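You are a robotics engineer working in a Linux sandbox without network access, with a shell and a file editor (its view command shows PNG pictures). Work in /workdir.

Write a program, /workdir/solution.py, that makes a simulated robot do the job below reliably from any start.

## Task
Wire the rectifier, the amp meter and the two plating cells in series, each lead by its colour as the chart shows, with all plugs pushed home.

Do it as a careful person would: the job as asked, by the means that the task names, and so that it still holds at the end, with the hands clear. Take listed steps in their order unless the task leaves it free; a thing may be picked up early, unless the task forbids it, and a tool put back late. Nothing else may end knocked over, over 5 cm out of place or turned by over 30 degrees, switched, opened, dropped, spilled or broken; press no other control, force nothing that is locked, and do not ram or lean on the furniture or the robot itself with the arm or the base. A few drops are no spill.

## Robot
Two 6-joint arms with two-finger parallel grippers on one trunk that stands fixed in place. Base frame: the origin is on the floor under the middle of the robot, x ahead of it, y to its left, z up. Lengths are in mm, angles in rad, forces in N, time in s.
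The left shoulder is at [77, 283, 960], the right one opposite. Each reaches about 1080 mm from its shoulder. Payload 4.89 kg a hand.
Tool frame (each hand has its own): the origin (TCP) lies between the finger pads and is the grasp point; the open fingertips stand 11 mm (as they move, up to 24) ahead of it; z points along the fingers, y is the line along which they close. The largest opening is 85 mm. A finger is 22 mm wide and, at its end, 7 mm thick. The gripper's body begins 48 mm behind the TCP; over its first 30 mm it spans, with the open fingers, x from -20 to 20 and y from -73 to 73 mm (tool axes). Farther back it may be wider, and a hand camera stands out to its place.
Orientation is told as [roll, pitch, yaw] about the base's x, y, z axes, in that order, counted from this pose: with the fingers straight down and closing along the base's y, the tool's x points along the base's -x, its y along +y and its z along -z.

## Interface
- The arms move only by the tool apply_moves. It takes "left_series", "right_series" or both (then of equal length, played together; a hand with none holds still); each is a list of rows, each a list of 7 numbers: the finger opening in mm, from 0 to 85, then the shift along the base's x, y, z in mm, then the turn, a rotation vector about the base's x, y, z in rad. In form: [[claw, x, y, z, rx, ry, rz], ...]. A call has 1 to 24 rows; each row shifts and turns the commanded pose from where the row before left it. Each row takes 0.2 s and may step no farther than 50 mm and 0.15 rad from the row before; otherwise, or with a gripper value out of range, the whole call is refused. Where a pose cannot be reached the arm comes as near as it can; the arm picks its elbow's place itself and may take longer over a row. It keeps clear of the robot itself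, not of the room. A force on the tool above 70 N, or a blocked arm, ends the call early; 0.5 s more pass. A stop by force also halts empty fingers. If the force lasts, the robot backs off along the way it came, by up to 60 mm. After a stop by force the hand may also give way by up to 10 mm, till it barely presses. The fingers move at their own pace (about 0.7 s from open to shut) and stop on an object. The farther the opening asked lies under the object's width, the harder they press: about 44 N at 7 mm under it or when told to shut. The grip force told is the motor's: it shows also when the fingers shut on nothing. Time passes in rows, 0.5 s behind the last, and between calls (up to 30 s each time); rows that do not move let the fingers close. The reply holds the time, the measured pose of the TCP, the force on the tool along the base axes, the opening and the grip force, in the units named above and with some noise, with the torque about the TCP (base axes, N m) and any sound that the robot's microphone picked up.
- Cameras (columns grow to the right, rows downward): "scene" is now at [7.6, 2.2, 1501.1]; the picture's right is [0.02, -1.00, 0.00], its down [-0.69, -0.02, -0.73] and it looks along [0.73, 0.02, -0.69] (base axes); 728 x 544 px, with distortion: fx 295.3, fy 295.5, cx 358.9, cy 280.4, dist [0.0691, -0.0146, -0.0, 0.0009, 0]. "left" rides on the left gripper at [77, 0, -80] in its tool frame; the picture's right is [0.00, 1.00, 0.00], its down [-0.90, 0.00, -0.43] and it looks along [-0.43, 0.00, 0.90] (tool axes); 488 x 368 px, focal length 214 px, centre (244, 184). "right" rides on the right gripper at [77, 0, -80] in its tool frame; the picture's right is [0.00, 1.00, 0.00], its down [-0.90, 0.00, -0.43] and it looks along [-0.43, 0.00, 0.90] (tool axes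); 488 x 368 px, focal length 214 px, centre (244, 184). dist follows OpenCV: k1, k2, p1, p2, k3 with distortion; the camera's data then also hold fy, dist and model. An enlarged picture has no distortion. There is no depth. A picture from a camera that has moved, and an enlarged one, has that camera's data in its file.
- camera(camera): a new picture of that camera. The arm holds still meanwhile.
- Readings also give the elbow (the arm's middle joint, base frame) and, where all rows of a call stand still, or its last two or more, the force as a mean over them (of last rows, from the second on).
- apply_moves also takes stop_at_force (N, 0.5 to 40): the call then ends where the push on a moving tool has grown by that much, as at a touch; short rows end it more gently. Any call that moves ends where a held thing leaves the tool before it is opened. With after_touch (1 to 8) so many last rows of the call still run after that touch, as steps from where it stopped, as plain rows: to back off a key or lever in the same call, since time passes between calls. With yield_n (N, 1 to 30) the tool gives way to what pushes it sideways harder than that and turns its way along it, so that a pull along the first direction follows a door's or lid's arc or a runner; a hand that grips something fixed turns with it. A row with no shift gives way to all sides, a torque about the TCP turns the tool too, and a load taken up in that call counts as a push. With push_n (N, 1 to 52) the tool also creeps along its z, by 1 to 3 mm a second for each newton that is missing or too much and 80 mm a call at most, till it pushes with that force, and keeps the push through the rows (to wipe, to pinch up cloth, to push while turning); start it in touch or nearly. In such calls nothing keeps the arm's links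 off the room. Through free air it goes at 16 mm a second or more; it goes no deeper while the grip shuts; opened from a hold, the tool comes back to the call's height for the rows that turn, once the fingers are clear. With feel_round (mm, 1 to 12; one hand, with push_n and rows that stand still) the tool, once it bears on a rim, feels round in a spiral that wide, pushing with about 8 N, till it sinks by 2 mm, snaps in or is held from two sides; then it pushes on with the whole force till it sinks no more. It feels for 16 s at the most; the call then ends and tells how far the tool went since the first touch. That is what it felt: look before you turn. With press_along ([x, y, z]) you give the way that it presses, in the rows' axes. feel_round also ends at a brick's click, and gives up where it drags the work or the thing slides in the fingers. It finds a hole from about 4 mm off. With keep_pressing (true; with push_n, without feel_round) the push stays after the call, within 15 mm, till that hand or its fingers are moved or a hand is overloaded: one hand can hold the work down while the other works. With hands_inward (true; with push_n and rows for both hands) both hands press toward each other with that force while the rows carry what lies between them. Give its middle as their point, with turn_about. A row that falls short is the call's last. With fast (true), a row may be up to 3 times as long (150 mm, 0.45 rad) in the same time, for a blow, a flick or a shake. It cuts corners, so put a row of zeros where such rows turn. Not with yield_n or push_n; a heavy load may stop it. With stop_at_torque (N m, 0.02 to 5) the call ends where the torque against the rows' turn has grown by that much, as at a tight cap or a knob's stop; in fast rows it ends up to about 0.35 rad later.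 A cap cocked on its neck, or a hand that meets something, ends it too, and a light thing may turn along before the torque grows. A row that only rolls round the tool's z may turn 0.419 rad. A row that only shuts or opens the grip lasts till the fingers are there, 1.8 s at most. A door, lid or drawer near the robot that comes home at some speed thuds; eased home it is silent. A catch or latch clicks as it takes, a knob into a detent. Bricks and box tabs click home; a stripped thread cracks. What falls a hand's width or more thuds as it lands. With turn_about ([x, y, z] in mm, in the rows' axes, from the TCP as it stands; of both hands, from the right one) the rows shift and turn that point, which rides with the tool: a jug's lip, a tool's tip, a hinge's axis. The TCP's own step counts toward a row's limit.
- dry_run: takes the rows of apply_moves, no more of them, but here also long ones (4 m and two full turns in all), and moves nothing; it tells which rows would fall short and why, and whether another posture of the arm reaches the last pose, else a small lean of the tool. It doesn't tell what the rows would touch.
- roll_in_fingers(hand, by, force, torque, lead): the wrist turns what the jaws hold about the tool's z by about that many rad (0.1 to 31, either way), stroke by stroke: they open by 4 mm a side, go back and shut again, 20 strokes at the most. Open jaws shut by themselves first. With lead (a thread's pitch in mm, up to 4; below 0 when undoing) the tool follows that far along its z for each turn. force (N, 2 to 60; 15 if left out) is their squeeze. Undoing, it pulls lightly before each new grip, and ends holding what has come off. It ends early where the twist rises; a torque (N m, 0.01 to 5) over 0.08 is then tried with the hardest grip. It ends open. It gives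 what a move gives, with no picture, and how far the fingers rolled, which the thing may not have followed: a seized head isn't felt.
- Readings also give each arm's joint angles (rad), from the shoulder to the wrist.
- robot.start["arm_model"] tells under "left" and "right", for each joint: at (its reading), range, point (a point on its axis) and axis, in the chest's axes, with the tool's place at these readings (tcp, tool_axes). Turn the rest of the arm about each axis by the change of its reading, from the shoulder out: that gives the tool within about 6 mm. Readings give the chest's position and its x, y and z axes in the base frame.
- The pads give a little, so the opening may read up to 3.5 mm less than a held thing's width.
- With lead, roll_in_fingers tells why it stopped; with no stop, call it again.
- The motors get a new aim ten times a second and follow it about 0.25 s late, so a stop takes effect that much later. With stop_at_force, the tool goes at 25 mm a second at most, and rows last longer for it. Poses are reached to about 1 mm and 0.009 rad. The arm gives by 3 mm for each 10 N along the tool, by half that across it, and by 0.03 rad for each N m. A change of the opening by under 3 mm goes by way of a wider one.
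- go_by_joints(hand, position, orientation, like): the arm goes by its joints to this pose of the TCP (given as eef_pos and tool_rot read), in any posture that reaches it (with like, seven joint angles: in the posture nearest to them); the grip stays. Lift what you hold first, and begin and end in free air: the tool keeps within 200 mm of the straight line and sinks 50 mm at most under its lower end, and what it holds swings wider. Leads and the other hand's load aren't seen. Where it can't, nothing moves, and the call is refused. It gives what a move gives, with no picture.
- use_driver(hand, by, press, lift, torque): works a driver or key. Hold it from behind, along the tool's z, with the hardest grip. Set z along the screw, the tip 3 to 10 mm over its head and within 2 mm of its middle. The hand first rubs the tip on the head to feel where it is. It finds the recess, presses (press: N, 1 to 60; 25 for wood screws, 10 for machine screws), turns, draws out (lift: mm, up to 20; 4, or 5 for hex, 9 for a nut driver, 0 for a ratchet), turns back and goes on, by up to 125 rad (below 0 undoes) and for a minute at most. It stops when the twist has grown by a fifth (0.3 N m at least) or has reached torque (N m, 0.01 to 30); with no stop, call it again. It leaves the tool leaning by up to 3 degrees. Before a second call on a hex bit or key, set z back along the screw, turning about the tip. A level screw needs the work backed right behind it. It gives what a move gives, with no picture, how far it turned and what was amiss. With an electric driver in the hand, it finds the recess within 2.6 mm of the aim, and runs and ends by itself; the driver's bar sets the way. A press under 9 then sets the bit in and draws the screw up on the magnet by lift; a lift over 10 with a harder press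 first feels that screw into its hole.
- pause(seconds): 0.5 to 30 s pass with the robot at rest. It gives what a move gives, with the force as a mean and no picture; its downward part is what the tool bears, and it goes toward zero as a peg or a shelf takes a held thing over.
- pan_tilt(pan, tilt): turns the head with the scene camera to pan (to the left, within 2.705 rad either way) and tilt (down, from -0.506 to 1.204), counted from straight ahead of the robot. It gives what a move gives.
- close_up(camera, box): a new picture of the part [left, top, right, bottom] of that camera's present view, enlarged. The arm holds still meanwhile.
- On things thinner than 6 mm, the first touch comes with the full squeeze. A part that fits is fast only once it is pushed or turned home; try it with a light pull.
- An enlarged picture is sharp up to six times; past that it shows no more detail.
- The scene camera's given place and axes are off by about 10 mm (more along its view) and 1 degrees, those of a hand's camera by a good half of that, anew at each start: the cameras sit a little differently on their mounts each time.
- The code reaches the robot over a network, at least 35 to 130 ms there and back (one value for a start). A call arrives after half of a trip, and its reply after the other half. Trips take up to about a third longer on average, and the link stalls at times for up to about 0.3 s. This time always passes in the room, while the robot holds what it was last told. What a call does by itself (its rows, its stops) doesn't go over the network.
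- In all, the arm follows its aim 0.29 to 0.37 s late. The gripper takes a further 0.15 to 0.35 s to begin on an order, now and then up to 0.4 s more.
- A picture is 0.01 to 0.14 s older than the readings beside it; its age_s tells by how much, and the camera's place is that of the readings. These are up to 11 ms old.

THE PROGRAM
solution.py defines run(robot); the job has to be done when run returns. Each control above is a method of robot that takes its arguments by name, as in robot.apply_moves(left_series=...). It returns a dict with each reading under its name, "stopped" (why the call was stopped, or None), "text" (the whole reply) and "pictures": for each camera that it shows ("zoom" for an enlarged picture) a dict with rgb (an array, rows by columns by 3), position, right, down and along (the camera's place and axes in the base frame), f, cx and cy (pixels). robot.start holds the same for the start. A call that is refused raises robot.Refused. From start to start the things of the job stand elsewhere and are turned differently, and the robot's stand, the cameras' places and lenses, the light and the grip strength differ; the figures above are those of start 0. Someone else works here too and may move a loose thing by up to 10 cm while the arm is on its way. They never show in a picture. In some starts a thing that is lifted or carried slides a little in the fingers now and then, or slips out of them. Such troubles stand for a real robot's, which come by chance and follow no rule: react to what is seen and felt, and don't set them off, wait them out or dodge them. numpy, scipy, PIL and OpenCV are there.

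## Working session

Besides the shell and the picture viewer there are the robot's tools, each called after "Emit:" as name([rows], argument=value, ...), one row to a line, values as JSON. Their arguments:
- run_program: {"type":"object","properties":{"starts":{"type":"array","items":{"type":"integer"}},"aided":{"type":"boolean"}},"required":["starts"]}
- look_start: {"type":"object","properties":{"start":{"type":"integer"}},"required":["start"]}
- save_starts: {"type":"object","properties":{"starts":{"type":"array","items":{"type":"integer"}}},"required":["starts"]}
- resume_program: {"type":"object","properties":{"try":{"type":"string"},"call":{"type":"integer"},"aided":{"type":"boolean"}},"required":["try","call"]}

Start 0 reads:
t: 0.0
left_eef_pos: [628.8, 356.4, 1092.6]
left_tool_rot: [0.0, 0.0, -0.001]
left_contact_force: [0.2, 0.0, 0.1]
left_moment: [0.01, 0.0, -0.02]
left_finger_gap: 85.0
left_gripper_force: 0.0
left_joint angles: [-0.126, 0.157, 0.0, 1.527, 1.686, 1.571, -0.126]
left_elbow: [125.9, 421.7, 1380.4]
right_eef_pos: [528.8, -186.0, 1094.6]
right_tool_rot: [0.0, 0.0, 0.0]
right_contact_force: [-0.2, -0.1, 0.1]
right_moment: [-0.01, -0.01, 0.0]
right_finger_gap: 85.1
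right_gripper_force: 0.1
right_joint angles: [0.204, 0.042, 0.0, 1.653, 1.693, 1.571, 0.204]
right_elbow: [75.6, -413.1, 1386.0]
chest position: [0.1, 0.0, 960.1]
chest axes: [[1.0, 0.0, 0.0], [0.0, 1.0, 0.0], [0.0, 0.0, 1.0]]
head pan, tilt: [0.024, 0.756]
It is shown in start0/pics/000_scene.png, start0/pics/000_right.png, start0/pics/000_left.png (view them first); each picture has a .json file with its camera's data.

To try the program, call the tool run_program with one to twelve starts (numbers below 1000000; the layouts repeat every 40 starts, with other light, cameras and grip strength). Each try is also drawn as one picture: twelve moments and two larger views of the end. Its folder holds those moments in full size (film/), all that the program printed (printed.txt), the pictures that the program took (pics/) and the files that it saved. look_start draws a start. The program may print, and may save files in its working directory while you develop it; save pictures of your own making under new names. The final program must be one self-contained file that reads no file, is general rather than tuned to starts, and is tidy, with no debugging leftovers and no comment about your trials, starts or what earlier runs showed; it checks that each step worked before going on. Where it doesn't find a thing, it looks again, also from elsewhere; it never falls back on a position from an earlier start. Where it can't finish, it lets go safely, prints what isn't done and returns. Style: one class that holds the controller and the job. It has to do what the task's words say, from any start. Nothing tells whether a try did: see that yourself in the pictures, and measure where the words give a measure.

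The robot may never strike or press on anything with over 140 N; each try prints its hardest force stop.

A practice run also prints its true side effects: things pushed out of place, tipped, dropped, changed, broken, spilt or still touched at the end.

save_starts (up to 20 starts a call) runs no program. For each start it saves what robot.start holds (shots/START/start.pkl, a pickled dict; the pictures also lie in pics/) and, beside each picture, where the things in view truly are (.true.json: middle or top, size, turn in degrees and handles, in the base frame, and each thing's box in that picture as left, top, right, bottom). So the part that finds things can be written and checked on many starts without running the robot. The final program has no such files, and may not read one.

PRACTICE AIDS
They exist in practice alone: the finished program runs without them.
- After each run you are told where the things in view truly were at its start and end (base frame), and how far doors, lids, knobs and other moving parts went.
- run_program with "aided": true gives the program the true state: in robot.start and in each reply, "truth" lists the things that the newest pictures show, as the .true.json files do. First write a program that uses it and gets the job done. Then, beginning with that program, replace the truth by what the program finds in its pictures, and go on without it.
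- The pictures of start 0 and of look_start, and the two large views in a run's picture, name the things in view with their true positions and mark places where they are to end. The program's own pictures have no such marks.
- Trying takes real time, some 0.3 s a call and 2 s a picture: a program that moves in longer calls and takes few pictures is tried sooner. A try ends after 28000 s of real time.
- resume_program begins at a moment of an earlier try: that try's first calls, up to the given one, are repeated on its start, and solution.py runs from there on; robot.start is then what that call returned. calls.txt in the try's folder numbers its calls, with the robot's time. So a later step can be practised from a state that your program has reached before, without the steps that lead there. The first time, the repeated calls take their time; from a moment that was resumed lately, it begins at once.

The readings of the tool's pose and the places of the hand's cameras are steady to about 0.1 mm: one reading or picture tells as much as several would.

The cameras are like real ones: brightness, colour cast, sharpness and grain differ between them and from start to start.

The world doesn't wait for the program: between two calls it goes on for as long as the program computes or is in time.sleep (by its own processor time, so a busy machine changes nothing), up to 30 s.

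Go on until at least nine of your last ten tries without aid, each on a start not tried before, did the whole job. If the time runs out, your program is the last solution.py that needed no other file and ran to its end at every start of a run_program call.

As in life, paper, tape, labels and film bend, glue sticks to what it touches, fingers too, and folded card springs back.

```bash
cd /workdir; ls -laR . | head -50; for f in start0/pics/*.json; do echo $f; cat $f; echo; done; nproc; free -g; python3 -c "import cv2, scipy, numpy; print(cv2.__version__, scipy.__version__, numpy.__version__)"; pip list 2>/dev/null
```

```text
.:
total 16
drwxr-xr-x  4 agent agent 4096 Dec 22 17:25 .
drwxr-xr-x 22 root  root  4096 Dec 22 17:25 ..
drwxr-xr-x  2 agent agent 4096 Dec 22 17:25 pics
drwxr-xr-x  3 agent agent 4096 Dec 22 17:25 start0

./pics:
total 8
drwxr-xr-x 2 agent agent 4096 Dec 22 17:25 .
drwxr-xr-x 4 agent agent 4096 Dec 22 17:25 ..

./start0:
total 12
drwxr-xr-x 3 agent agent 4096 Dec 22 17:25 .
drwxr-xr-x 4 agent agent 4096 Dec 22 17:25 ..
drwxr-xr-x 2 agent agent 4096 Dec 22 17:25 pics

./start0/pics:
total 956
drwxr-xr-x 2 agent agent   4096 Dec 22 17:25 .
drwxr-xr-x 3 agent agent   4096 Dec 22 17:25 ..
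-rw-r--r-- 1 agent agent    193 Jan  1  1970 000_left.json
-rw-r--r-- 1 agent agent 234906 Jan  1  1970 000_left.png
-rw-r--r-- 1 agent agent    196 Jan  1  1970 000_right.json
-rw-r--r-- 1 agent agent 222917 Jan  1  1970 000_right.png
-rw-r--r-- 1 agent agent    266 Jan  1  1970 000_scene.json
-rw-r--r-- 1 agent agent 493473 Jan  1  1970 000_scene.png
start0/pics/000_left.json
{"position": [551.1, 355.8, 1174.1], "right": [0.0013, 1.0, -0.0005], "down": [0.9023, -0.001, 0.4311], "along": [0.4311, -0.001, -0.9023], "f": 214.3, "cx": 244.0, "cy": 184.0, "age_s": 0.127}
start0/pics/000_right.json
{"position": [452.1, -185.9, 1174.3], "right": [0.0013, 1.0, -0.0001], "down": [0.9025, -0.0011, 0.4308], "along": [0.4308, -0.0006, -0.9025], "f": 214.3, "cx": 244.0, "cy": 184.0, "age_s": 0.107}
start0/pics/000_scene.json
{"position": [7.6, 2.2, 1501.1], "right": [0.024, -0.9997, 0.0], "down": [-0.6858, -0.0164, -0.7276], "along": [0.7274, 0.0174, -0.686], "f": 295.3, "cx": 358.9, "cy": 280.4, "fy": 295.5, "dist": [0.0691, -0.0146, -0.0, 0.0009, 0], "model": "radial", "age_s": 0.112}
2
               total        used        free      shared  buff/cache   available
Mem:               3           0           3           0           0           3
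Swap:              0           0           0
4.12.0 1.16.1 2.3.5
```

View /workdir/start0/pics/000_scene.png

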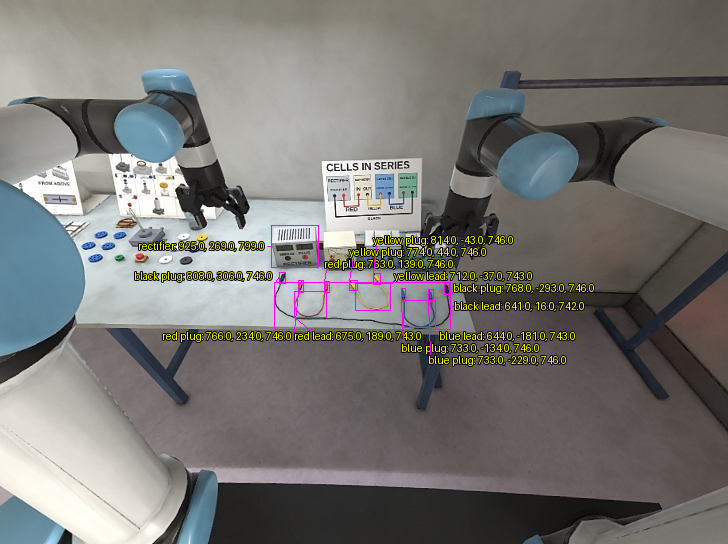

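View /workdir/start0/pics/000_right.png

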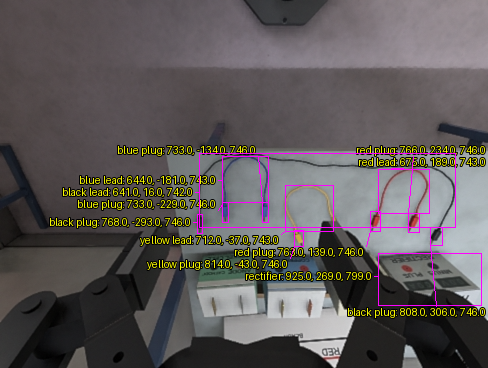

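View /workdir/start0/pics/000_left.png

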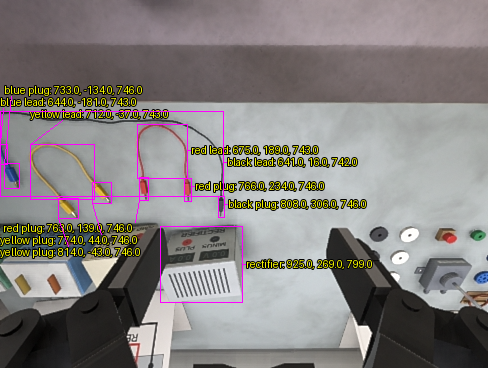

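Emit:
save_starts(starts=[0,1,2,3,4,5,6,7,8,9,10,11,12,13,14,15,16,17,18,19])

```text
shots/0: start.pkl, pics/000_scene.true.json, pics/000_right.true.json, pics/000_left.true.json
shots/1: start.pkl, pics/000_scene.true.json, pics/000_right.true.json, pics/000_left.true.json
shots/2: start.pkl, pics/000_scene.true.json, pics/000_right.true.json, pics/000_left.true.json
shots/3: start.pkl, pics/000_scene.true.json, pics/000_right.true.json, pics/000_left.true.json
shots/4: start.pkl, pics/000_scene.true.json, pics/000_right.true.json, pics/000_left.true.json
shots/5: start.pkl, pics/000_scene.true.json, pics/000_right.true.json, pics/000_left.true.json
shots/6: start.pkl, pics/000_scene.true.json, pics/000_right.true.json, pics/000_left.true.json
shots/7: start.pkl, pics/000_scene.true.json, pics/000_right.true.json, pics/000_left.true.json
shots/8: start.pkl, pics/000_scene.true.json, pics/000_right.true.json, pics/000_left.true.json
shots/9: start.pkl, pics/000_scene.true.json, pics/000_right.true.json, pics/000_left.true.json
shots/10: start.pkl, pics/000_scene.true.json, pics/000_right.true.json, pics/000_left.true.json
shots/11: start.pkl, pics/000_scene.true.json, pics/000_right.true.json, pics/000_left.true.json
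shots/12: start.pkl, pics/000_scene.true.json, pics/000_right.true.json, pics/000_left.true.json
shots/13: start.pkl, pics/000_scene.true.json, pics/000_right.true.json, pics/000_left.true.json
shots/14: start.pkl, pics/000_scene.true.json, pics/000_right.true.json, pics/000_left.true.json
shots/15: start.pkl, pics/000_scene.true.json, pics/000_right.true.json, pics/000_left.true.json
shots/16: start.pkl, pics/000_scene.true.json, pics/000_right.true.json, pics/000_left.true.json
shots/17: start.pkl, pics/000_scene.true.json, pics/000_right.true.json, pics/000_left.true.json
shots/18: start.pkl, pics/000_scene.true.json, pics/000_right.true.json, pics/000_left.true.json
shots/19: start.pkl, pics/000_scene.true.json, pics/000_right.true.json, pics/000_left.true.json
```

Emit:
look_start(start=1)

```text
t: 0.0
left_eef_pos: [668.8, 238.2, 1048.3]
left_tool_rot: [0.0, 0.0, 0.0]
left_contact_force: [-0.2, 0.9, 0.4]
left_moment: [-0.01, 0.03, -0.01]
left_finger_gap: 85.3
left_gripper_force: 0.1
left_joint angles: [0.077, 0.325, 0.0, 1.431, 1.756, 1.571, 0.077]
left_elbow: [197.0, 401.8, 1362.4]
right_eef_pos: [618.6, -314.8, 1095.9]
right_tool_rot: [0.0, 0.0, 0.0]
right_contact_force: [-0.3, -0.2, 0.4]
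right_moment: [-0.02, -0.01, -0.02]
right_finger_gap: 85.2
right_gripper_force: 0.1
right_joint angles: [-0.051, 0.148, 0.0, 1.531, 1.679, 1.571, -0.051]
right_elbow: [124.8, -416.9, 1379.5]
chest position: [-0.1, -0.1, 960.0]
chest axes: [[1.0, -0.0002, 0.0], [0.0002, 1.0, 0.0], [0.0, 0.0, 1.0]]
head pan, tilt: [0.058, 0.651]
pictures: runs/002_start1/pics/000_scene.png, runs/002_start1/pics/000_right.png, runs/002_start1/pics/000_left.png
```

```bash
cd /workdir; ls -R shots/0; cat shots/0/pics/000_scene.true.json; echo; cat shots/0/pics/000_right.true.json; python3 -c "
import pickle
s=pickle.load(open('shots/0/start.pkl','rb'))
for k,v in s.items():
    if k=='pictures':
        for c,p in v.items(): print(c,{a:(b.shape if a=='rgb' else b) for a,b in p.items()})
    else: print(k,repr(v))
"
```

```text
shots/0:
pics
start.pkl

shots/0/pics:
000_left.json
000_left.png
000_left.true.json
000_right.json
000_right.png
000_right.true.json
000_scene.json
000_scene.png
000_scene.true.json
{"time_s": 0.0, "things": [{"name": "red lead", "centre": [675.0, 189.0, 743.0], "corners": [[740.0, 235.0, 746.0], [641.0, 218.0, 742.0], [639.0, 155.0, 742.0], [737.0, 140.0, 746.0]], "top_z": 746.0, "box": [294, 291, 326, 317]}, {"name": "red plug", "centre": [766.0, 234.0, 746.0], "size": [12.0, 12.0, 56.0], "yaw": -92.0, "tilt": 90, "foot_top_z": [740.0, 752.0], "box": [298, 280, 303, 292]}, {"name": "red plug", "centre": [763.0, 139.0, 746.0], "size": [12.0, 12.0, 56.0], "yaw": -92.0, "tilt": 90, "foot_top_z": [740.0, 752.0], "box": [324, 281, 329, 292]}, {"name": "yellow lead", "centre": [712.0, -37.0, 743.0], "corners": [[790.0, -54.0, 746.0], [750.0, 33.0, 746.0], [669.0, -23.0, 742.0], [692.0, -82.0, 742.0]], "top_z": 746.0, "box": [355, 283, 390, 310]}, {"name": "yellow plug",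 "centre": [774.0, 44.0, 746.0], "size": [12.0, 12.0, 56.0], "yaw": -66.0, "tilt": 90, "foot_top_z": [740.0, 752.0], "box": [349, 280, 357, 290]}, {"name": "yellow plug", "centre": [814.0, -43.0, 746.0], "size": [12.0, 12.0, 56.0], "yaw": -66.0, "tilt": 90, "foot_top_z": [740.0, 752.0], "box": [373, 273, 380, 284]}, {"name": "blue lead", "centre": [644.0, -181.0, 743.0], "corners": [[707.0, -229.0, 746.0], [707.0, -134.0, 746.0], [614.0, -144.0, 742.0], [609.0, -210.0, 742.0]], "top_z": 746.0, "box": [403, 300, 435, 327]}, {"name": "blue plug", "centre": [733.0, -134.0, 746.0], "size": [12.0, 12.0, 56.0], "yaw": -90.0, "tilt": 90, "foot_top_z": [740.0, 752.0], "box": [401, 288, 405, 301]}, {"name": "blue plug", "centre": [733.0, -229.0, 746.0], "size": [12.0, 12.0, 56.0], "yaw": -90.0, "tilt": 90, "foot_top_z": [740.0, 752.0], "box": [428, 289, 433, 301]}, {"name": "black lead", "centre": [641.0, 16.0, 742.0], "corners": [[782.0, 307.0, 746.0], [658.0, 289.0, 742.0], [613.0, -250.0, 742.0], [742.0, -291.0, 746.0]], "top_z": 746.0, "box": [274, 282, 450, 329]}, {"name": "black plug", "centre": [808.0, 306.0, 746.0], "size": [12.0, 12.0, 56.0], "yaw": -94.0, "tilt": 90, "foot_top_z": [740.0, 752.0], "box": [279, 272, 285, 283]}, {"name": "black plug", "centre": [768.0, -293.0, 746.0], "size": [12.0, 12.0, 56.0], "yaw": -94.0, "tilt": 90, "foot_top_z": [740.0, 752.0], "box": [444, 283, 449, 294]}, {"name": "rectifier", "centre": [925.0, 269.0, 799.0], "size": [160.0, 100.0, 118.0], "yaw": -82.0, "tilt": 0, "foot_top_z": [740.0, 858.0], "box": [271, 225, 318, 267]}]}
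{"time_s": 0.0, "things": [{"name": "red lead", "centre": [675.0, 189.0, 743.0], "corners": [[740.0, 235.0, 746.0], [641.0, 218.0, 742.0], [639.0, 155.0, 742.0], [737.0, 140.0, 746.0]], "top_z": 746.0, "box": [378, 169, 429, 213]}, {"name": "red plug", "centre": [766.0, 234.0, 746.0], "size": [12.0, 12.0, 56.0], "yaw": -92.0, "tilt": 90, "foot_top_z": [740.0, 752.0], "box": [408, 213, 419, 232]}, {"name": "red plug", "centre": [763.0, 139.0, 746.0], "size": [12.0, 12.0, 56.0], "yaw": -92.0, "tilt": 90, "foot_top_z": [740.0, 752.0], "box": [370, 211, 380, 231]}, {"name": "yellow lead", "centre": [712.0, -37.0, 743.0], "corners": [[790.0, -54.0, 746.0], [750.0, 33.0, 746.0], [669.0, -23.0, 742.0], [692.0, -82.0, 742.0]], "top_z": 746.0, "box": [285, 185, 333, 231]}, {"name": "yellow plug", "centre": [774.0, 44.0, 746.0], "size": [12.0, 12.0, 56.0], "yaw": -66.0, "tilt": 90, "foot_top_z": [740.0, 752.0]}, {"name": "yellow plug", "centre": [814.0, -43.0, 746.0], "size": [12.0, 12.0, 56.0], "yaw": -66.0, "tilt": 90, "foot_top_z": [740.0, 752.0], "box": [294, 230, 303, 246]}, {"name": "blue lead", "centre": [644.0, -181.0, 743.0], "corners": [[707.0, -229.0, 746.0], [707.0, -134.0, 746.0], [614.0, -144.0, 742.0], [609.0, -210.0, 742.0]], "top_z": 746.0, "box": [222, 156, 268, 202]}, {"name": "blue plug", "centre": [733.0, -134.0, 746.0], "size": [12.0, 12.0, 56.0], "yaw": -90.0, "tilt": 90, "foot_top_z": [740.0, 752.0], "box": [262, 202, 268, 222]}, {"name": "blue plug", "centre": [733.0, -229.0, 746.0], "size": [12.0, 12.0, 56.0], "yaw": -90.0, "tilt": 90, "foot_top_z": [740.0, 752.0], "box": [222, 202, 228, 222]}, {"name": "black lead", "centre": [641.0, 16.0, 742.0], "corners": [[782.0, 307.0, 746.0], [658.0, 289.0, 742.0], [613.0, -250.0, 742.0], [742.0, -291.0, 746.0]], "top_z":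 746.0, "box": [199, 153, 455, 227]}, {"name": "black plug", "centre": [808.0, 306.0, 746.0], "size": [12.0, 12.0, 56.0], "yaw": -94.0, "tilt": 90, "foot_top_z": [740.0, 752.0], "box": [430, 227, 442, 245]}, {"name": "black plug", "centre": [768.0, -293.0, 746.0], "size": [12.0, 12.0, 56.0], "yaw": -94.0, "tilt": 90, "foot_top_z": [740.0, 752.0], "box": [197, 214, 202, 233]}, {"name": "rectifier", "centre": [925.0, 269.0, 799.0], "size": [160.0, 100.0, 118.0], "yaw": -82.0, "tilt": 0, "foot_top_z": [740.0, 858.0], "box": [378, 253, 481, 305]}]}stopped None
text 't: 0.0\nleft_eef_pos: [628.8, 356.4, 1092.6]\nleft_tool_rot: [0.0, 0.0, -0.001]\nleft_contact_force: [0.2, 0.0, 0.1]\nleft_moment: [0.01, 0.0, -0.02]\nleft_finger_gap: 85.0\nleft_gripper_force: 0.0\nleft_joint angles: [-0.126, 0.157, 0.0, 1.527, 1.686, 1.571, -0.126]\nleft_elbow: [125.9, 421.7, 1380.4]\nright_eef_pos: [528.8, -186.0, 1094.6]\nright_tool_rot: [0.0, 0.0, 0.0]\nright_contact_force: [-0.2, -0.1, 0.1]\nright_moment: [-0.01, -0.01, 0.0]\nright_finger_gap: 85.1\nright_gripper_force: 0.1\nright_joint angles: [0.204, 0.042, 0.0, 1.653, 1.693, 1.571, 0.204]\nright_elbow: [75.6, -413.1, 1386.0]\nchest position: [0.1, 0.0, 960.1]\nchest axes: [[1.0, 0.0, 0.0], [0.0, 1.0, 0.0], [0.0, 0.0, 1.0]]\nhead pan, tilt: [0.024, 0.756]'
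t 0.0
left_eef_pos [628.8, 356.4, 1092.6]
left_tool_rot [0.0, 0.0, -0.001]
left_contact_force [0.2, 0.0, 0.1]
left_moment [0.01, 0.0, -0.02]
left_finger_gap 85.0
left_gripper_force 0.0
left_joint angles [-0.126, 0.157, 0.0, 1.527, 1.686, 1.571, -0.126]
left_elbow [125.9, 421.7, 1380.4]
right_eef_pos [528.8, -186.0, 1094.6]
right_tool_rot [0.0, 0.0, 0.0]
right_contact_force [-0.2, -0.1, 0.1]
right_moment [-0.01, -0.01, 0.0]
right_finger_gap 85.1
right_gripper_force 0.1
right_joint angles [0.204, 0.042, 0.0, 1.653, 1.693, 1.571, 0.204]
right_elbow [75.6, -413.1, 1386.0]
chest position [0.1, 0.0, 960.1]
chest axes [[1.0, 0.0, 0.0], [0.0, 1.0, 0.0], [0.0, 0.0, 1.0]]
head pan, tilt [0.024, 0.756]
scene {'position': array([   7.6,    2.2, 1501.1]), 'right': array([ 0.024 , -0.9997,  0.    ]), 'down': array([-0.6858, -0.0164, -0.7276]), 'along': array([ 0.7274,  0.0174, -0.686 ]), 'f': 295.3, 'cx': 358.9, 'cy': 280.4, 'fy': 295.5, 'dist': array([ 0.0691, -0.0146, -0.    ,  0.0009,  0.    ]), 'model': 'radial', 'age_s': 0.112, 'rgb': (544, 728, 3)}
right {'position': array([ 452.1, -185.9, 1174.3]), 'right': array([ 1.3e-03,  1.0e+00, -1.0e-04]), 'down': array([ 0.9025, -0.0011,  0.4308]), 'along': array([ 4.308e-01, -6.000e-04, -9.025e-01]), 'f': 214.3, 'cx': 244.0, 'cy': 184.0, 'age_s': 0.107, 'rgb': (368, 488, 3)}
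left {'position': array([ 551.1,  355.8, 1174.1]), 'right': array([ 1.3e-03,  1.0e+00, -5.0e-04]), 'down': array([ 0.9023, -0.001 ,  0.4311]), 'along': array([ 0.4311, -0.001 , -0.9023]), 'f': 214.3, 'cx': 244.0, 'cy': 184.0, 'age_s': 0.127, 'rgb': (368, 488, 3)}
arm_model {'left': {'at': [-0.12514, 0.15795, 0.0, 1.52804, 1.68616, 1.57045, -0.12497], 'range': [[-2.96706, 2.96706], [-1.65806, 1.95477], [0.0, 0.0], [0.03491, 2.86234], [-1.15192, 4.76475], [-2.96706, 2.96706], [-3.05433, 3.05433]], 'point': [[60.0, 420.0, 0.0], [77.2, 283.1, 0.0], [77.2, 283.1, 0.0], [127.2, 421.4, 419.7], [513.5, 470.0, 374.7], [529.4, 344.0, 374.7], [628.6, 356.4, 274.7]], 'axis': [[0.0, 0.0, -1.0], [-0.1248, 0.9922, 0.0], [0.0, 0.0, 0.0], [-0.1248, 0.9922, 0.0], [0.1248, -0.9922, 0.0], [0.9922, 0.1248, 0.0002], [-0.0003, 0.0003, 1.0]], 'slides': [False, False, False, False, False, False, False], 'tcp': [628.7, 356.4, 132.7], 'tool_axes': [[-1.0, -0.0002, -0.0003], [-0.0002, 1.0, -0.0003], [0.0003, -0.0003, -1.0]]}, 'right': {'at': [0.20438, 0.04119, 0.0, 1.6523, 1.69349, 1.57045, 0.20438], 'range': [[-2.96706, 2.96706], [-1.65806, 1.95477], [0.0, 0.0], [0.03491, 2.86234], [-1.15192, 4.76475], [-2.96706, 2.96706], [-3.05433, 3.05433]], 'point': [[60.0, -420.0, 0.0], [32.0, -284.9, 0.0], [32.0, -284.9, 0.0], [75.7, -409.6, 424.6], [456.7, -330.6, 376.6], [430.9, -206.3, 376.6], [528.8, -185.9, 276.6]], 'axis': [[0.0, 0.0, 1.0], [-0.203, 0.9792, 0.0], [0.0, 0.0, 0.0], [-0.203, 0.9792, 0.0], [0.203, -0.9792, 0.0], [-0.9792, -0.203, 0.0002], [-0.0002, 0.0003, -1.0]], 'slides': [False, False, False, False, False, False, False], 'tcp': [528.8, -185.9, 134.6], 'tool_axes': [[-1.0, 0.0, 0.0002], [0.0, 1.0, 0.0003], [-0.0002, 0.0003, -1.0]]}}
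```

View /workdir/runs/002_start1/pics/000_scene.png

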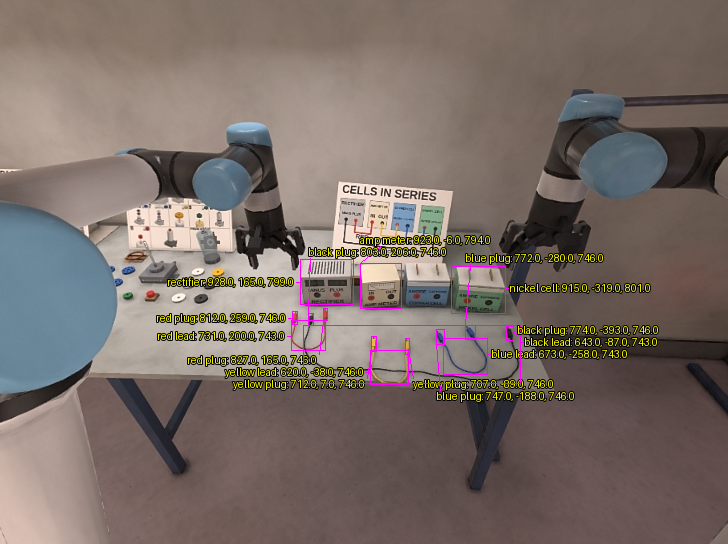

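```bash
cd /workdir; mkdir -p dev; cat > dev/mont.py <<'E'
import pickle,cv2,numpy as np,json,sys
def crop(i):
    s=pickle.load(open(f'shots/{i}/start.pkl','rb'))
    t=json.load(open(f'shots/{i}/pics/000_scene.true.json'))
    b=np.array([x['box'] for x in t['things'] if 'box' in x])
    cx=(b[:,0].min()+b[:,2].max())//2; y1=b[:,3].max()+15
    im=s['pictures']['scene']['rgb']
    im=cv2.copyMakeBorder(im,200,200,200,200,0)
    c=im[y1-230+200:y1+200,cx-140+200:cx+140+200]
    c=cv2.resize(c,None,fx=2.4,fy=2.4,interpolation=cv2.INTER_CUBIC)
    c=cv2.cvtColor(c,cv2.COLOR_RGB2BGR)
    cv2.putText(c,str(i),(5,25),0,0.8,(0,255,255),2)
    return c
ids=list(map(int,sys.argv[2:]))
cs=[crop(i) for i in ids]
while len(cs)%3: cs.append(cs[0]*0)
cv2.imwrite(sys.argv[1],np.vstack([np.hstack(cs[k:k+3]) for k in range(0,len(cs),3)]))
E
python3 dev/mont.py dev/m0.png 0 1 2 3 4 5; python3 dev/mont.py dev/m1.png 6 7 8 9 10 11;python3 dev/mont.py dev/m2.png 12 13 14 15 16 17
python3 - <<'E'
import json,pickle
for i in range(20):
    seen={}
    for c in ['scene','left','right']:
        t=json.load(open(f'/workdir/shots/{i}/pics/000_{c}.true.json'))
        for x in t['things']:
            seen[(x['name'],tuple(x['centre']))]=x
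    print('---',i)
    for k,x in seen.items():
        if 'lead' in x['name']: continue
        print('  ',x['name'],x['centre'],x.get('size') if 'plug' not in x['name'] else '',x.get('yaw'),x.get('foot_top_z') if 'plug' not in x['name'] else '',{a:b for a,b in x.items() if a not in('name','centre','size','yaw','tilt','foot_top_z','box')} or '')
E
```

```text
--- 0
   red plug [766.0, 234.0, 746.0]  -92.0  
   red plug [763.0, 139.0, 746.0]  -92.0  
   yellow plug [774.0, 44.0, 746.0]  -66.0  
   yellow plug [814.0, -43.0, 746.0]  -66.0  
   blue plug [733.0, -134.0, 746.0]  -90.0  
   blue plug [733.0, -229.0, 746.0]  -90.0  
   black plug [808.0, 306.0, 746.0]  -94.0  
   black plug [768.0, -293.0, 746.0]  -94.0  
   rectifier [925.0, 269.0, 799.0] [160.0, 100.0, 118.0] -82.0 [740.0, 858.0] 
--- 1
   red plug [812.0, 259.0, 746.0]  -84.0  
   red plug [827.0, 165.0, 746.0]  -82.0  
   yellow plug [712.0, 7.0, 746.0]  -92.0  
   yellow plug [707.0, -89.0, 746.0]  -92.0  
   blue plug [747.0, -188.0, 746.0]  -74.0  
   blue plug [772.0, -280.0, 746.0]  -74.0  
   black plug [803.0, 206.0, 746.0]  -91.0  
   black plug [774.0, -393.0, 746.0]  -93.0  
   rectifier [928.0, 165.0, 799.0] [160.0, 100.0, 118.0] -86.0 [740.0, 858.0] 
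   nickel cell [915.0, -319.0, 801.0] [135.0, 100.0, 123.0] -95.0 [740.0, 863.0] 
   amp meter [923.0, -6.0, 794.0] [120.0, 100.0, 108.0] -81.0 [740.0, 848.0] 
--- 2
   red plug [778.0, 166.0, 746.0]  -121.0  
   red plug [729.0, 85.0, 746.0]  -121.0  
   yellow plug [806.0, -66.0, 746.0]  -76.0  
   yellow plug [829.0, -159.0, 746.0]  -76.0  
   blue plug [759.0, -202.0, 746.0]  -103.0  
   blue plug [737.0, -295.0, 746.0]  -103.0  
   black plug [793.0, 229.0, 746.0]  -97.0  
   black plug [718.0, -367.0, 746.0]  -97.0  
--- 3
   red plug [666.0, 144.0, 746.0]  -101.0  
   red plug [648.0, 51.0, 746.0]  -101.0  
   yellow plug [648.0, -34.0, 746.0]  -72.0  
   yellow plug [693.0, -125.0, 746.0]  -73.0  
   blue plug [669.0, -76.0, 746.0]  -100.0  
   blue plug [640.0, -165.0, 746.0]  -102.0  
   black plug [559.0, 223.0, 747.0]  -63.0  
   black plug [574.0, -333.0, 747.0]  -113.0  
   rectifier [816.0, 173.0, 799.0] [160.0, 100.0, 118.0] -85.0 [740.0, 858.0] 
--- 4
   red plug [687.0, 229.0, 746.0]  -75.0  
   red plug [710.0, 137.0, 746.0]  -77.0  
   yellow plug [730.0, 54.0, 746.0]  -114.0  
   yellow plug [691.0, -33.0, 746.0]  -114.0  
   blue plug [718.0, -123.0, 746.0]  -60.0  
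   blue plug [766.0, -205.0, 746.0]  -60.0  
   black plug [753.0, 329.0, 746.0]  -90.0  
   black plug [737.0, -270.0, 746.0]  -92.0  
   rectifier [861.0, 211.0, 799.0] [160.0, 100.0, 118.0] -90.0 [740.0, 858.0] 
--- 5
   red plug [755.0, 324.0, 746.0]  -74.0  
   red plug [781.0, 233.0, 746.0]  -74.0  
   yellow plug [733.0, 144.0, 746.0]  -74.0  
   yellow plug [769.0, 53.0, 746.0]  -75.0  
   blue plug [818.0, -16.0, 746.0]  -110.0  
   blue plug [786.0, -106.0, 746.0]  -110.0  
   black plug [740.0, 373.0, 746.0]  -77.0  
   black plug [830.0, -220.0, 746.0]  -81.0  
   rectifier [919.0, 324.0, 799.0] [160.0, 100.0, 118.0] -88.0 [740.0, 858.0] 
--- 6
   red plug [694.0, 268.0, 746.0]  -84.0  
   red plug [704.0, 173.0, 746.0]  -84.0  
   yellow plug [631.0, 99.0, 746.0]  -97.0  
   yellow plug [619.0, 4.0, 746.0]  -97.0  
   blue plug [719.0, -184.0, 746.0]  -113.0  
   blue plug [682.0, -272.0, 746.0]  -113.0  
   black plug [625.0, 222.0, 748.0]  -76.0  
   black plug [621.0, -363.0, 748.0]  -108.0  
   rectifier [826.0, 175.0, 799.0] [160.0, 100.0, 118.0] -85.0 [740.0, 858.0] 
   amp meter [816.0, 3.0, 794.0] [120.0, 100.0, 108.0] -84.0 [740.0, 848.0] 
--- 7
   red plug [731.0, 298.0, 746.0]  -63.0  
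   red plug [774.0, 213.0, 746.0]  -63.0  
   yellow plug [796.0, 83.0, 746.0]  -86.0  
   yellow plug [802.0, -13.0, 746.0]  -86.0  
   blue plug [798.0, -70.0, 746.0]  -83.0  
   blue plug [809.0, -165.0, 746.0]  -83.0  
   black plug [791.0, 469.0, 746.0]  -91.0  
   black plug [777.0, -131.0, 746.0]  -91.0  
--- 8
   red plug [668.0, 268.0, 746.0]  -72.0  
   red plug [697.0, 177.0, 746.0]  -72.0  
   yellow plug [609.0, 175.0, 746.0]  -72.0  
   yellow plug [638.0, 84.0, 746.0]  -72.0  
   blue plug [642.0, -64.0, 746.0]  -64.0  
   blue plug [683.0, -149.0, 746.0]  -64.0  
   black plug [638.0, 395.0, 746.0]  -86.0  
   black plug [680.0, -203.0, 746.0]  -86.0  
   rectifier [835.0, 315.0, 799.0] [160.0, 100.0, 118.0] -90.0 [740.0, 858.0] 
   nickel cell [817.0, -196.0, 801.0] [135.0, 100.0, 123.0] -106.0 [740.0, 863.0] 
   copper cell [835.0, -13.0, 801.0] [135.0, 100.0, 123.0] -90.0 [740.0, 863.0] 
   amp meter [833.0, 143.0, 794.0] [120.0, 100.0, 108.0] -91.0 [740.0, 848.0] 
--- 9
   red plug [780.0, 222.0, 746.0]  -89.0  
   red plug [781.0, 127.0, 746.0]  -89.0  
   yellow plug [778.0, 8.0, 746.0]  -115.0  
   yellow plug [738.0, -79.0, 746.0]  -115.0  
   blue plug [792.0, -120.0, 746.0]  -88.0  
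   blue plug [795.0, -215.0, 746.0]  -88.0  
   black plug [747.0, 316.0, 746.0]  -84.0  
   black plug [808.0, -281.0, 746.0]  -84.0  
--- 10
   red plug [680.0, 272.0, 746.0]  -112.0  
   red plug [645.0, 184.0, 746.0]  -112.0  
   yellow plug [599.0, 81.0, 746.0]  -63.0  
   yellow plug [642.0, -5.0, 746.0]  -63.0  
   blue plug [672.0, -155.0, 746.0]  -56.0  
   blue plug [726.0, -233.0, 746.0]  -56.0  
   black plug [626.0, 352.0, 748.0]  -75.0  
   black plug [601.0, -224.0, 748.0]  -110.0  
   rectifier [820.0, 266.0, 799.0] [160.0, 100.0, 118.0] -93.0 [740.0, 858.0] 
   nickel cell [825.0, -231.0, 801.0] [135.0, 100.0, 123.0] -90.0 [740.0, 863.0] 
   copper cell [831.0, -69.0, 801.0] [135.0, 100.0, 123.0] -91.0 [740.0, 863.0] 
--- 11
   red plug [721.0, 157.0, 746.0]  -101.0  
   red plug [702.0, 64.0, 746.0]  -101.0  
   yellow plug [713.0, 9.0, 746.0]  -119.0  
   yellow plug [667.0, -75.0, 746.0]  -119.0  
   blue plug [724.0, -220.0, 746.0]  -94.0  
   blue plug [716.0, -315.0, 746.0]  -95.0  
   black plug [641.0, 327.0, 746.0]  -79.0  
   black plug [764.0, -260.0, 746.0]  -78.0  
   rectifier [882.0, 171.0, 799.0] [160.0, 100.0, 118.0] -88.0 [740.0, 858.0] 
--- 12
   red plug [739.0, 130.0, 746.0]  -63.0  
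   red plug [782.0, 46.0, 746.0]  -63.0  
   yellow plug [673.0, -41.0, 746.0]  -61.0  
   yellow plug [718.0, -125.0, 746.0]  -62.0  
   blue plug [817.0, -237.0, 746.0]  -118.0  
   blue plug [773.0, -321.0, 746.0]  -118.0  
   black plug [750.0, 212.0, 746.0]  -85.0  
   black plug [798.0, -386.0, 746.0]  -85.0  
--- 13
   red plug [757.0, 171.0, 746.0]  -108.0  
   red plug [727.0, 80.0, 746.0]  -108.0  
   yellow plug [674.0, 23.0, 746.0]  -89.0  
   yellow plug [676.0, -73.0, 746.0]  -89.0  
   blue plug [675.0, -127.0, 746.0]  -88.0  
   blue plug [679.0, -222.0, 746.0]  -88.0  
   black plug [679.0, 318.0, 748.0]  -76.0  
   black plug [677.0, -268.0, 748.0]  -108.0  
   nickel cell [873.0, -273.0, 801.0] [135.0, 100.0, 123.0] -87.0 [740.0, 863.0] 
   copper cell [885.0, -113.0, 801.0] [135.0, 100.0, 123.0] -90.0 [740.0, 863.0] 
   rectifier [859.0, 205.0, 799.0] [160.0, 100.0, 118.0] -92.0 [740.0, 858.0] 
--- 14
   red plug [774.0, 275.0, 746.0]  -103.0  
   red plug [771.0, 190.0, 746.0]  -100.0  
   yellow plug [780.0, 67.0, 746.0]  -93.0  
   yellow plug [776.0, -29.0, 746.0]  -93.0  
   blue plug [718.0, -73.0, 746.0]  -66.0  
   blue plug [758.0, -159.0, 746.0]  -68.0  
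   black plug [813.0, 318.0, 746.0]  -94.0  
   black plug [795.0, -283.0, 746.0]  -93.0  
--- 15
   red plug [734.0, 172.0, 746.0]  -86.0  
   red plug [740.0, 78.0, 746.0]  -86.0  
   yellow plug [670.0, 3.0, 746.0]  -115.0  
   yellow plug [630.0, -85.0, 746.0]  -115.0  
   blue plug [640.0, -173.0, 746.0]  -80.0  
   blue plug [656.0, -268.0, 746.0]  -79.0  
   black plug [621.0, 240.0, 746.0]  -77.0  
   black plug [762.0, -343.0, 746.0]  -76.0  
   rectifier [885.0, 165.0, 799.0] [160.0, 100.0, 118.0] -90.0 [740.0, 858.0] 
--- 16
   red plug [822.0, 263.0, 746.0]  -97.0  
   red plug [811.0, 169.0, 746.0]  -97.0  
   yellow plug [709.0, 124.0, 746.0]  -58.0  
   yellow plug [760.0, 42.0, 746.0]  -58.0  
   blue plug [714.0, -39.0, 746.0]  -56.0  
   blue plug [767.0, -117.0, 746.0]  -56.0  
   black plug [673.0, 404.0, 748.0]  -64.0  
   black plug [739.0, -172.0, 748.0]  -99.0  
   rectifier [933.0, 311.0, 799.0] [160.0, 100.0, 118.0] -92.0 [740.0, 858.0] 
--- 17
   red plug [714.0, 160.0, 746.0]  -107.0  
   red plug [686.0, 69.0, 746.0]  -107.0  
   yellow plug [659.0, 3.0, 746.0]  -91.0  
   yellow plug [656.0, -93.0, 746.0]  -91.0  
   blue plug [652.0, -175.0, 746.0]  -64.0  
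   blue plug [694.0, -260.0, 746.0]  -64.0  
   black plug [681.0, 245.0, 746.0]  -93.0  
   black plug [648.0, -354.0, 746.0]  -93.0  
   copper cell [809.0, -115.0, 801.0] [135.0, 100.0, 123.0] -86.0 [740.0, 863.0] 
   nickel cell [835.0, -280.0, 801.0] [135.0, 100.0, 123.0] -90.0 [740.0, 863.0] 
   rectifier [833.0, 222.0, 799.0] [160.0, 100.0, 118.0] -90.0 [740.0, 858.0] 
--- 18
   red plug [786.0, 216.0, 746.0]  -105.0  
   red plug [761.0, 124.0, 746.0]  -105.0  
   yellow plug [744.0, 22.0, 746.0]  -55.0  
   yellow plug [797.0, -57.0, 746.0]  -57.0  
   blue plug [755.0, -185.0, 746.0]  -114.0  
   blue plug [716.0, -272.0, 746.0]  -113.0  
   black plug [905.0, 338.0, 746.0]  -98.0  
   black plug [817.0, -256.0, 746.0]  -99.0  
   nickel cell [928.0, -282.0, 801.0] [135.0, 100.0, 123.0] -89.0 [740.0, 863.0] 
   copper cell [918.0, -110.0, 801.0] [135.0, 100.0, 123.0] -84.0 [740.0, 863.0] 
--- 19
   red plug [669.0, 225.0, 746.0]  -65.0  
   red plug [708.0, 138.0, 746.0]  -64.0  
   yellow plug [689.0, 75.0, 747.0]  -106.0  
   yellow plug [677.0, -17.0, 746.0]  -98.0  
   blue plug [649.0, -106.0, 746.0]  -77.0  
   blue plug [670.0, -199.0, 746.0]  -77.0  
   black plug [566.0, 351.0, 748.0]  -64.0  
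   black plug [634.0, -228.0, 748.0]  -102.0  
   rectifier [835.0, 265.0, 799.0] [160.0, 100.0, 118.0] -90.0 [740.0, 858.0] 
   nickel cell [812.0, -224.0, 801.0] [135.0, 100.0, 123.0] -93.0 [740.0, 863.0] 
   copper cell [826.0, -67.0, 801.0] [135.0, 100.0, 123.0] -87.0 [740.0, 863.0] 
```

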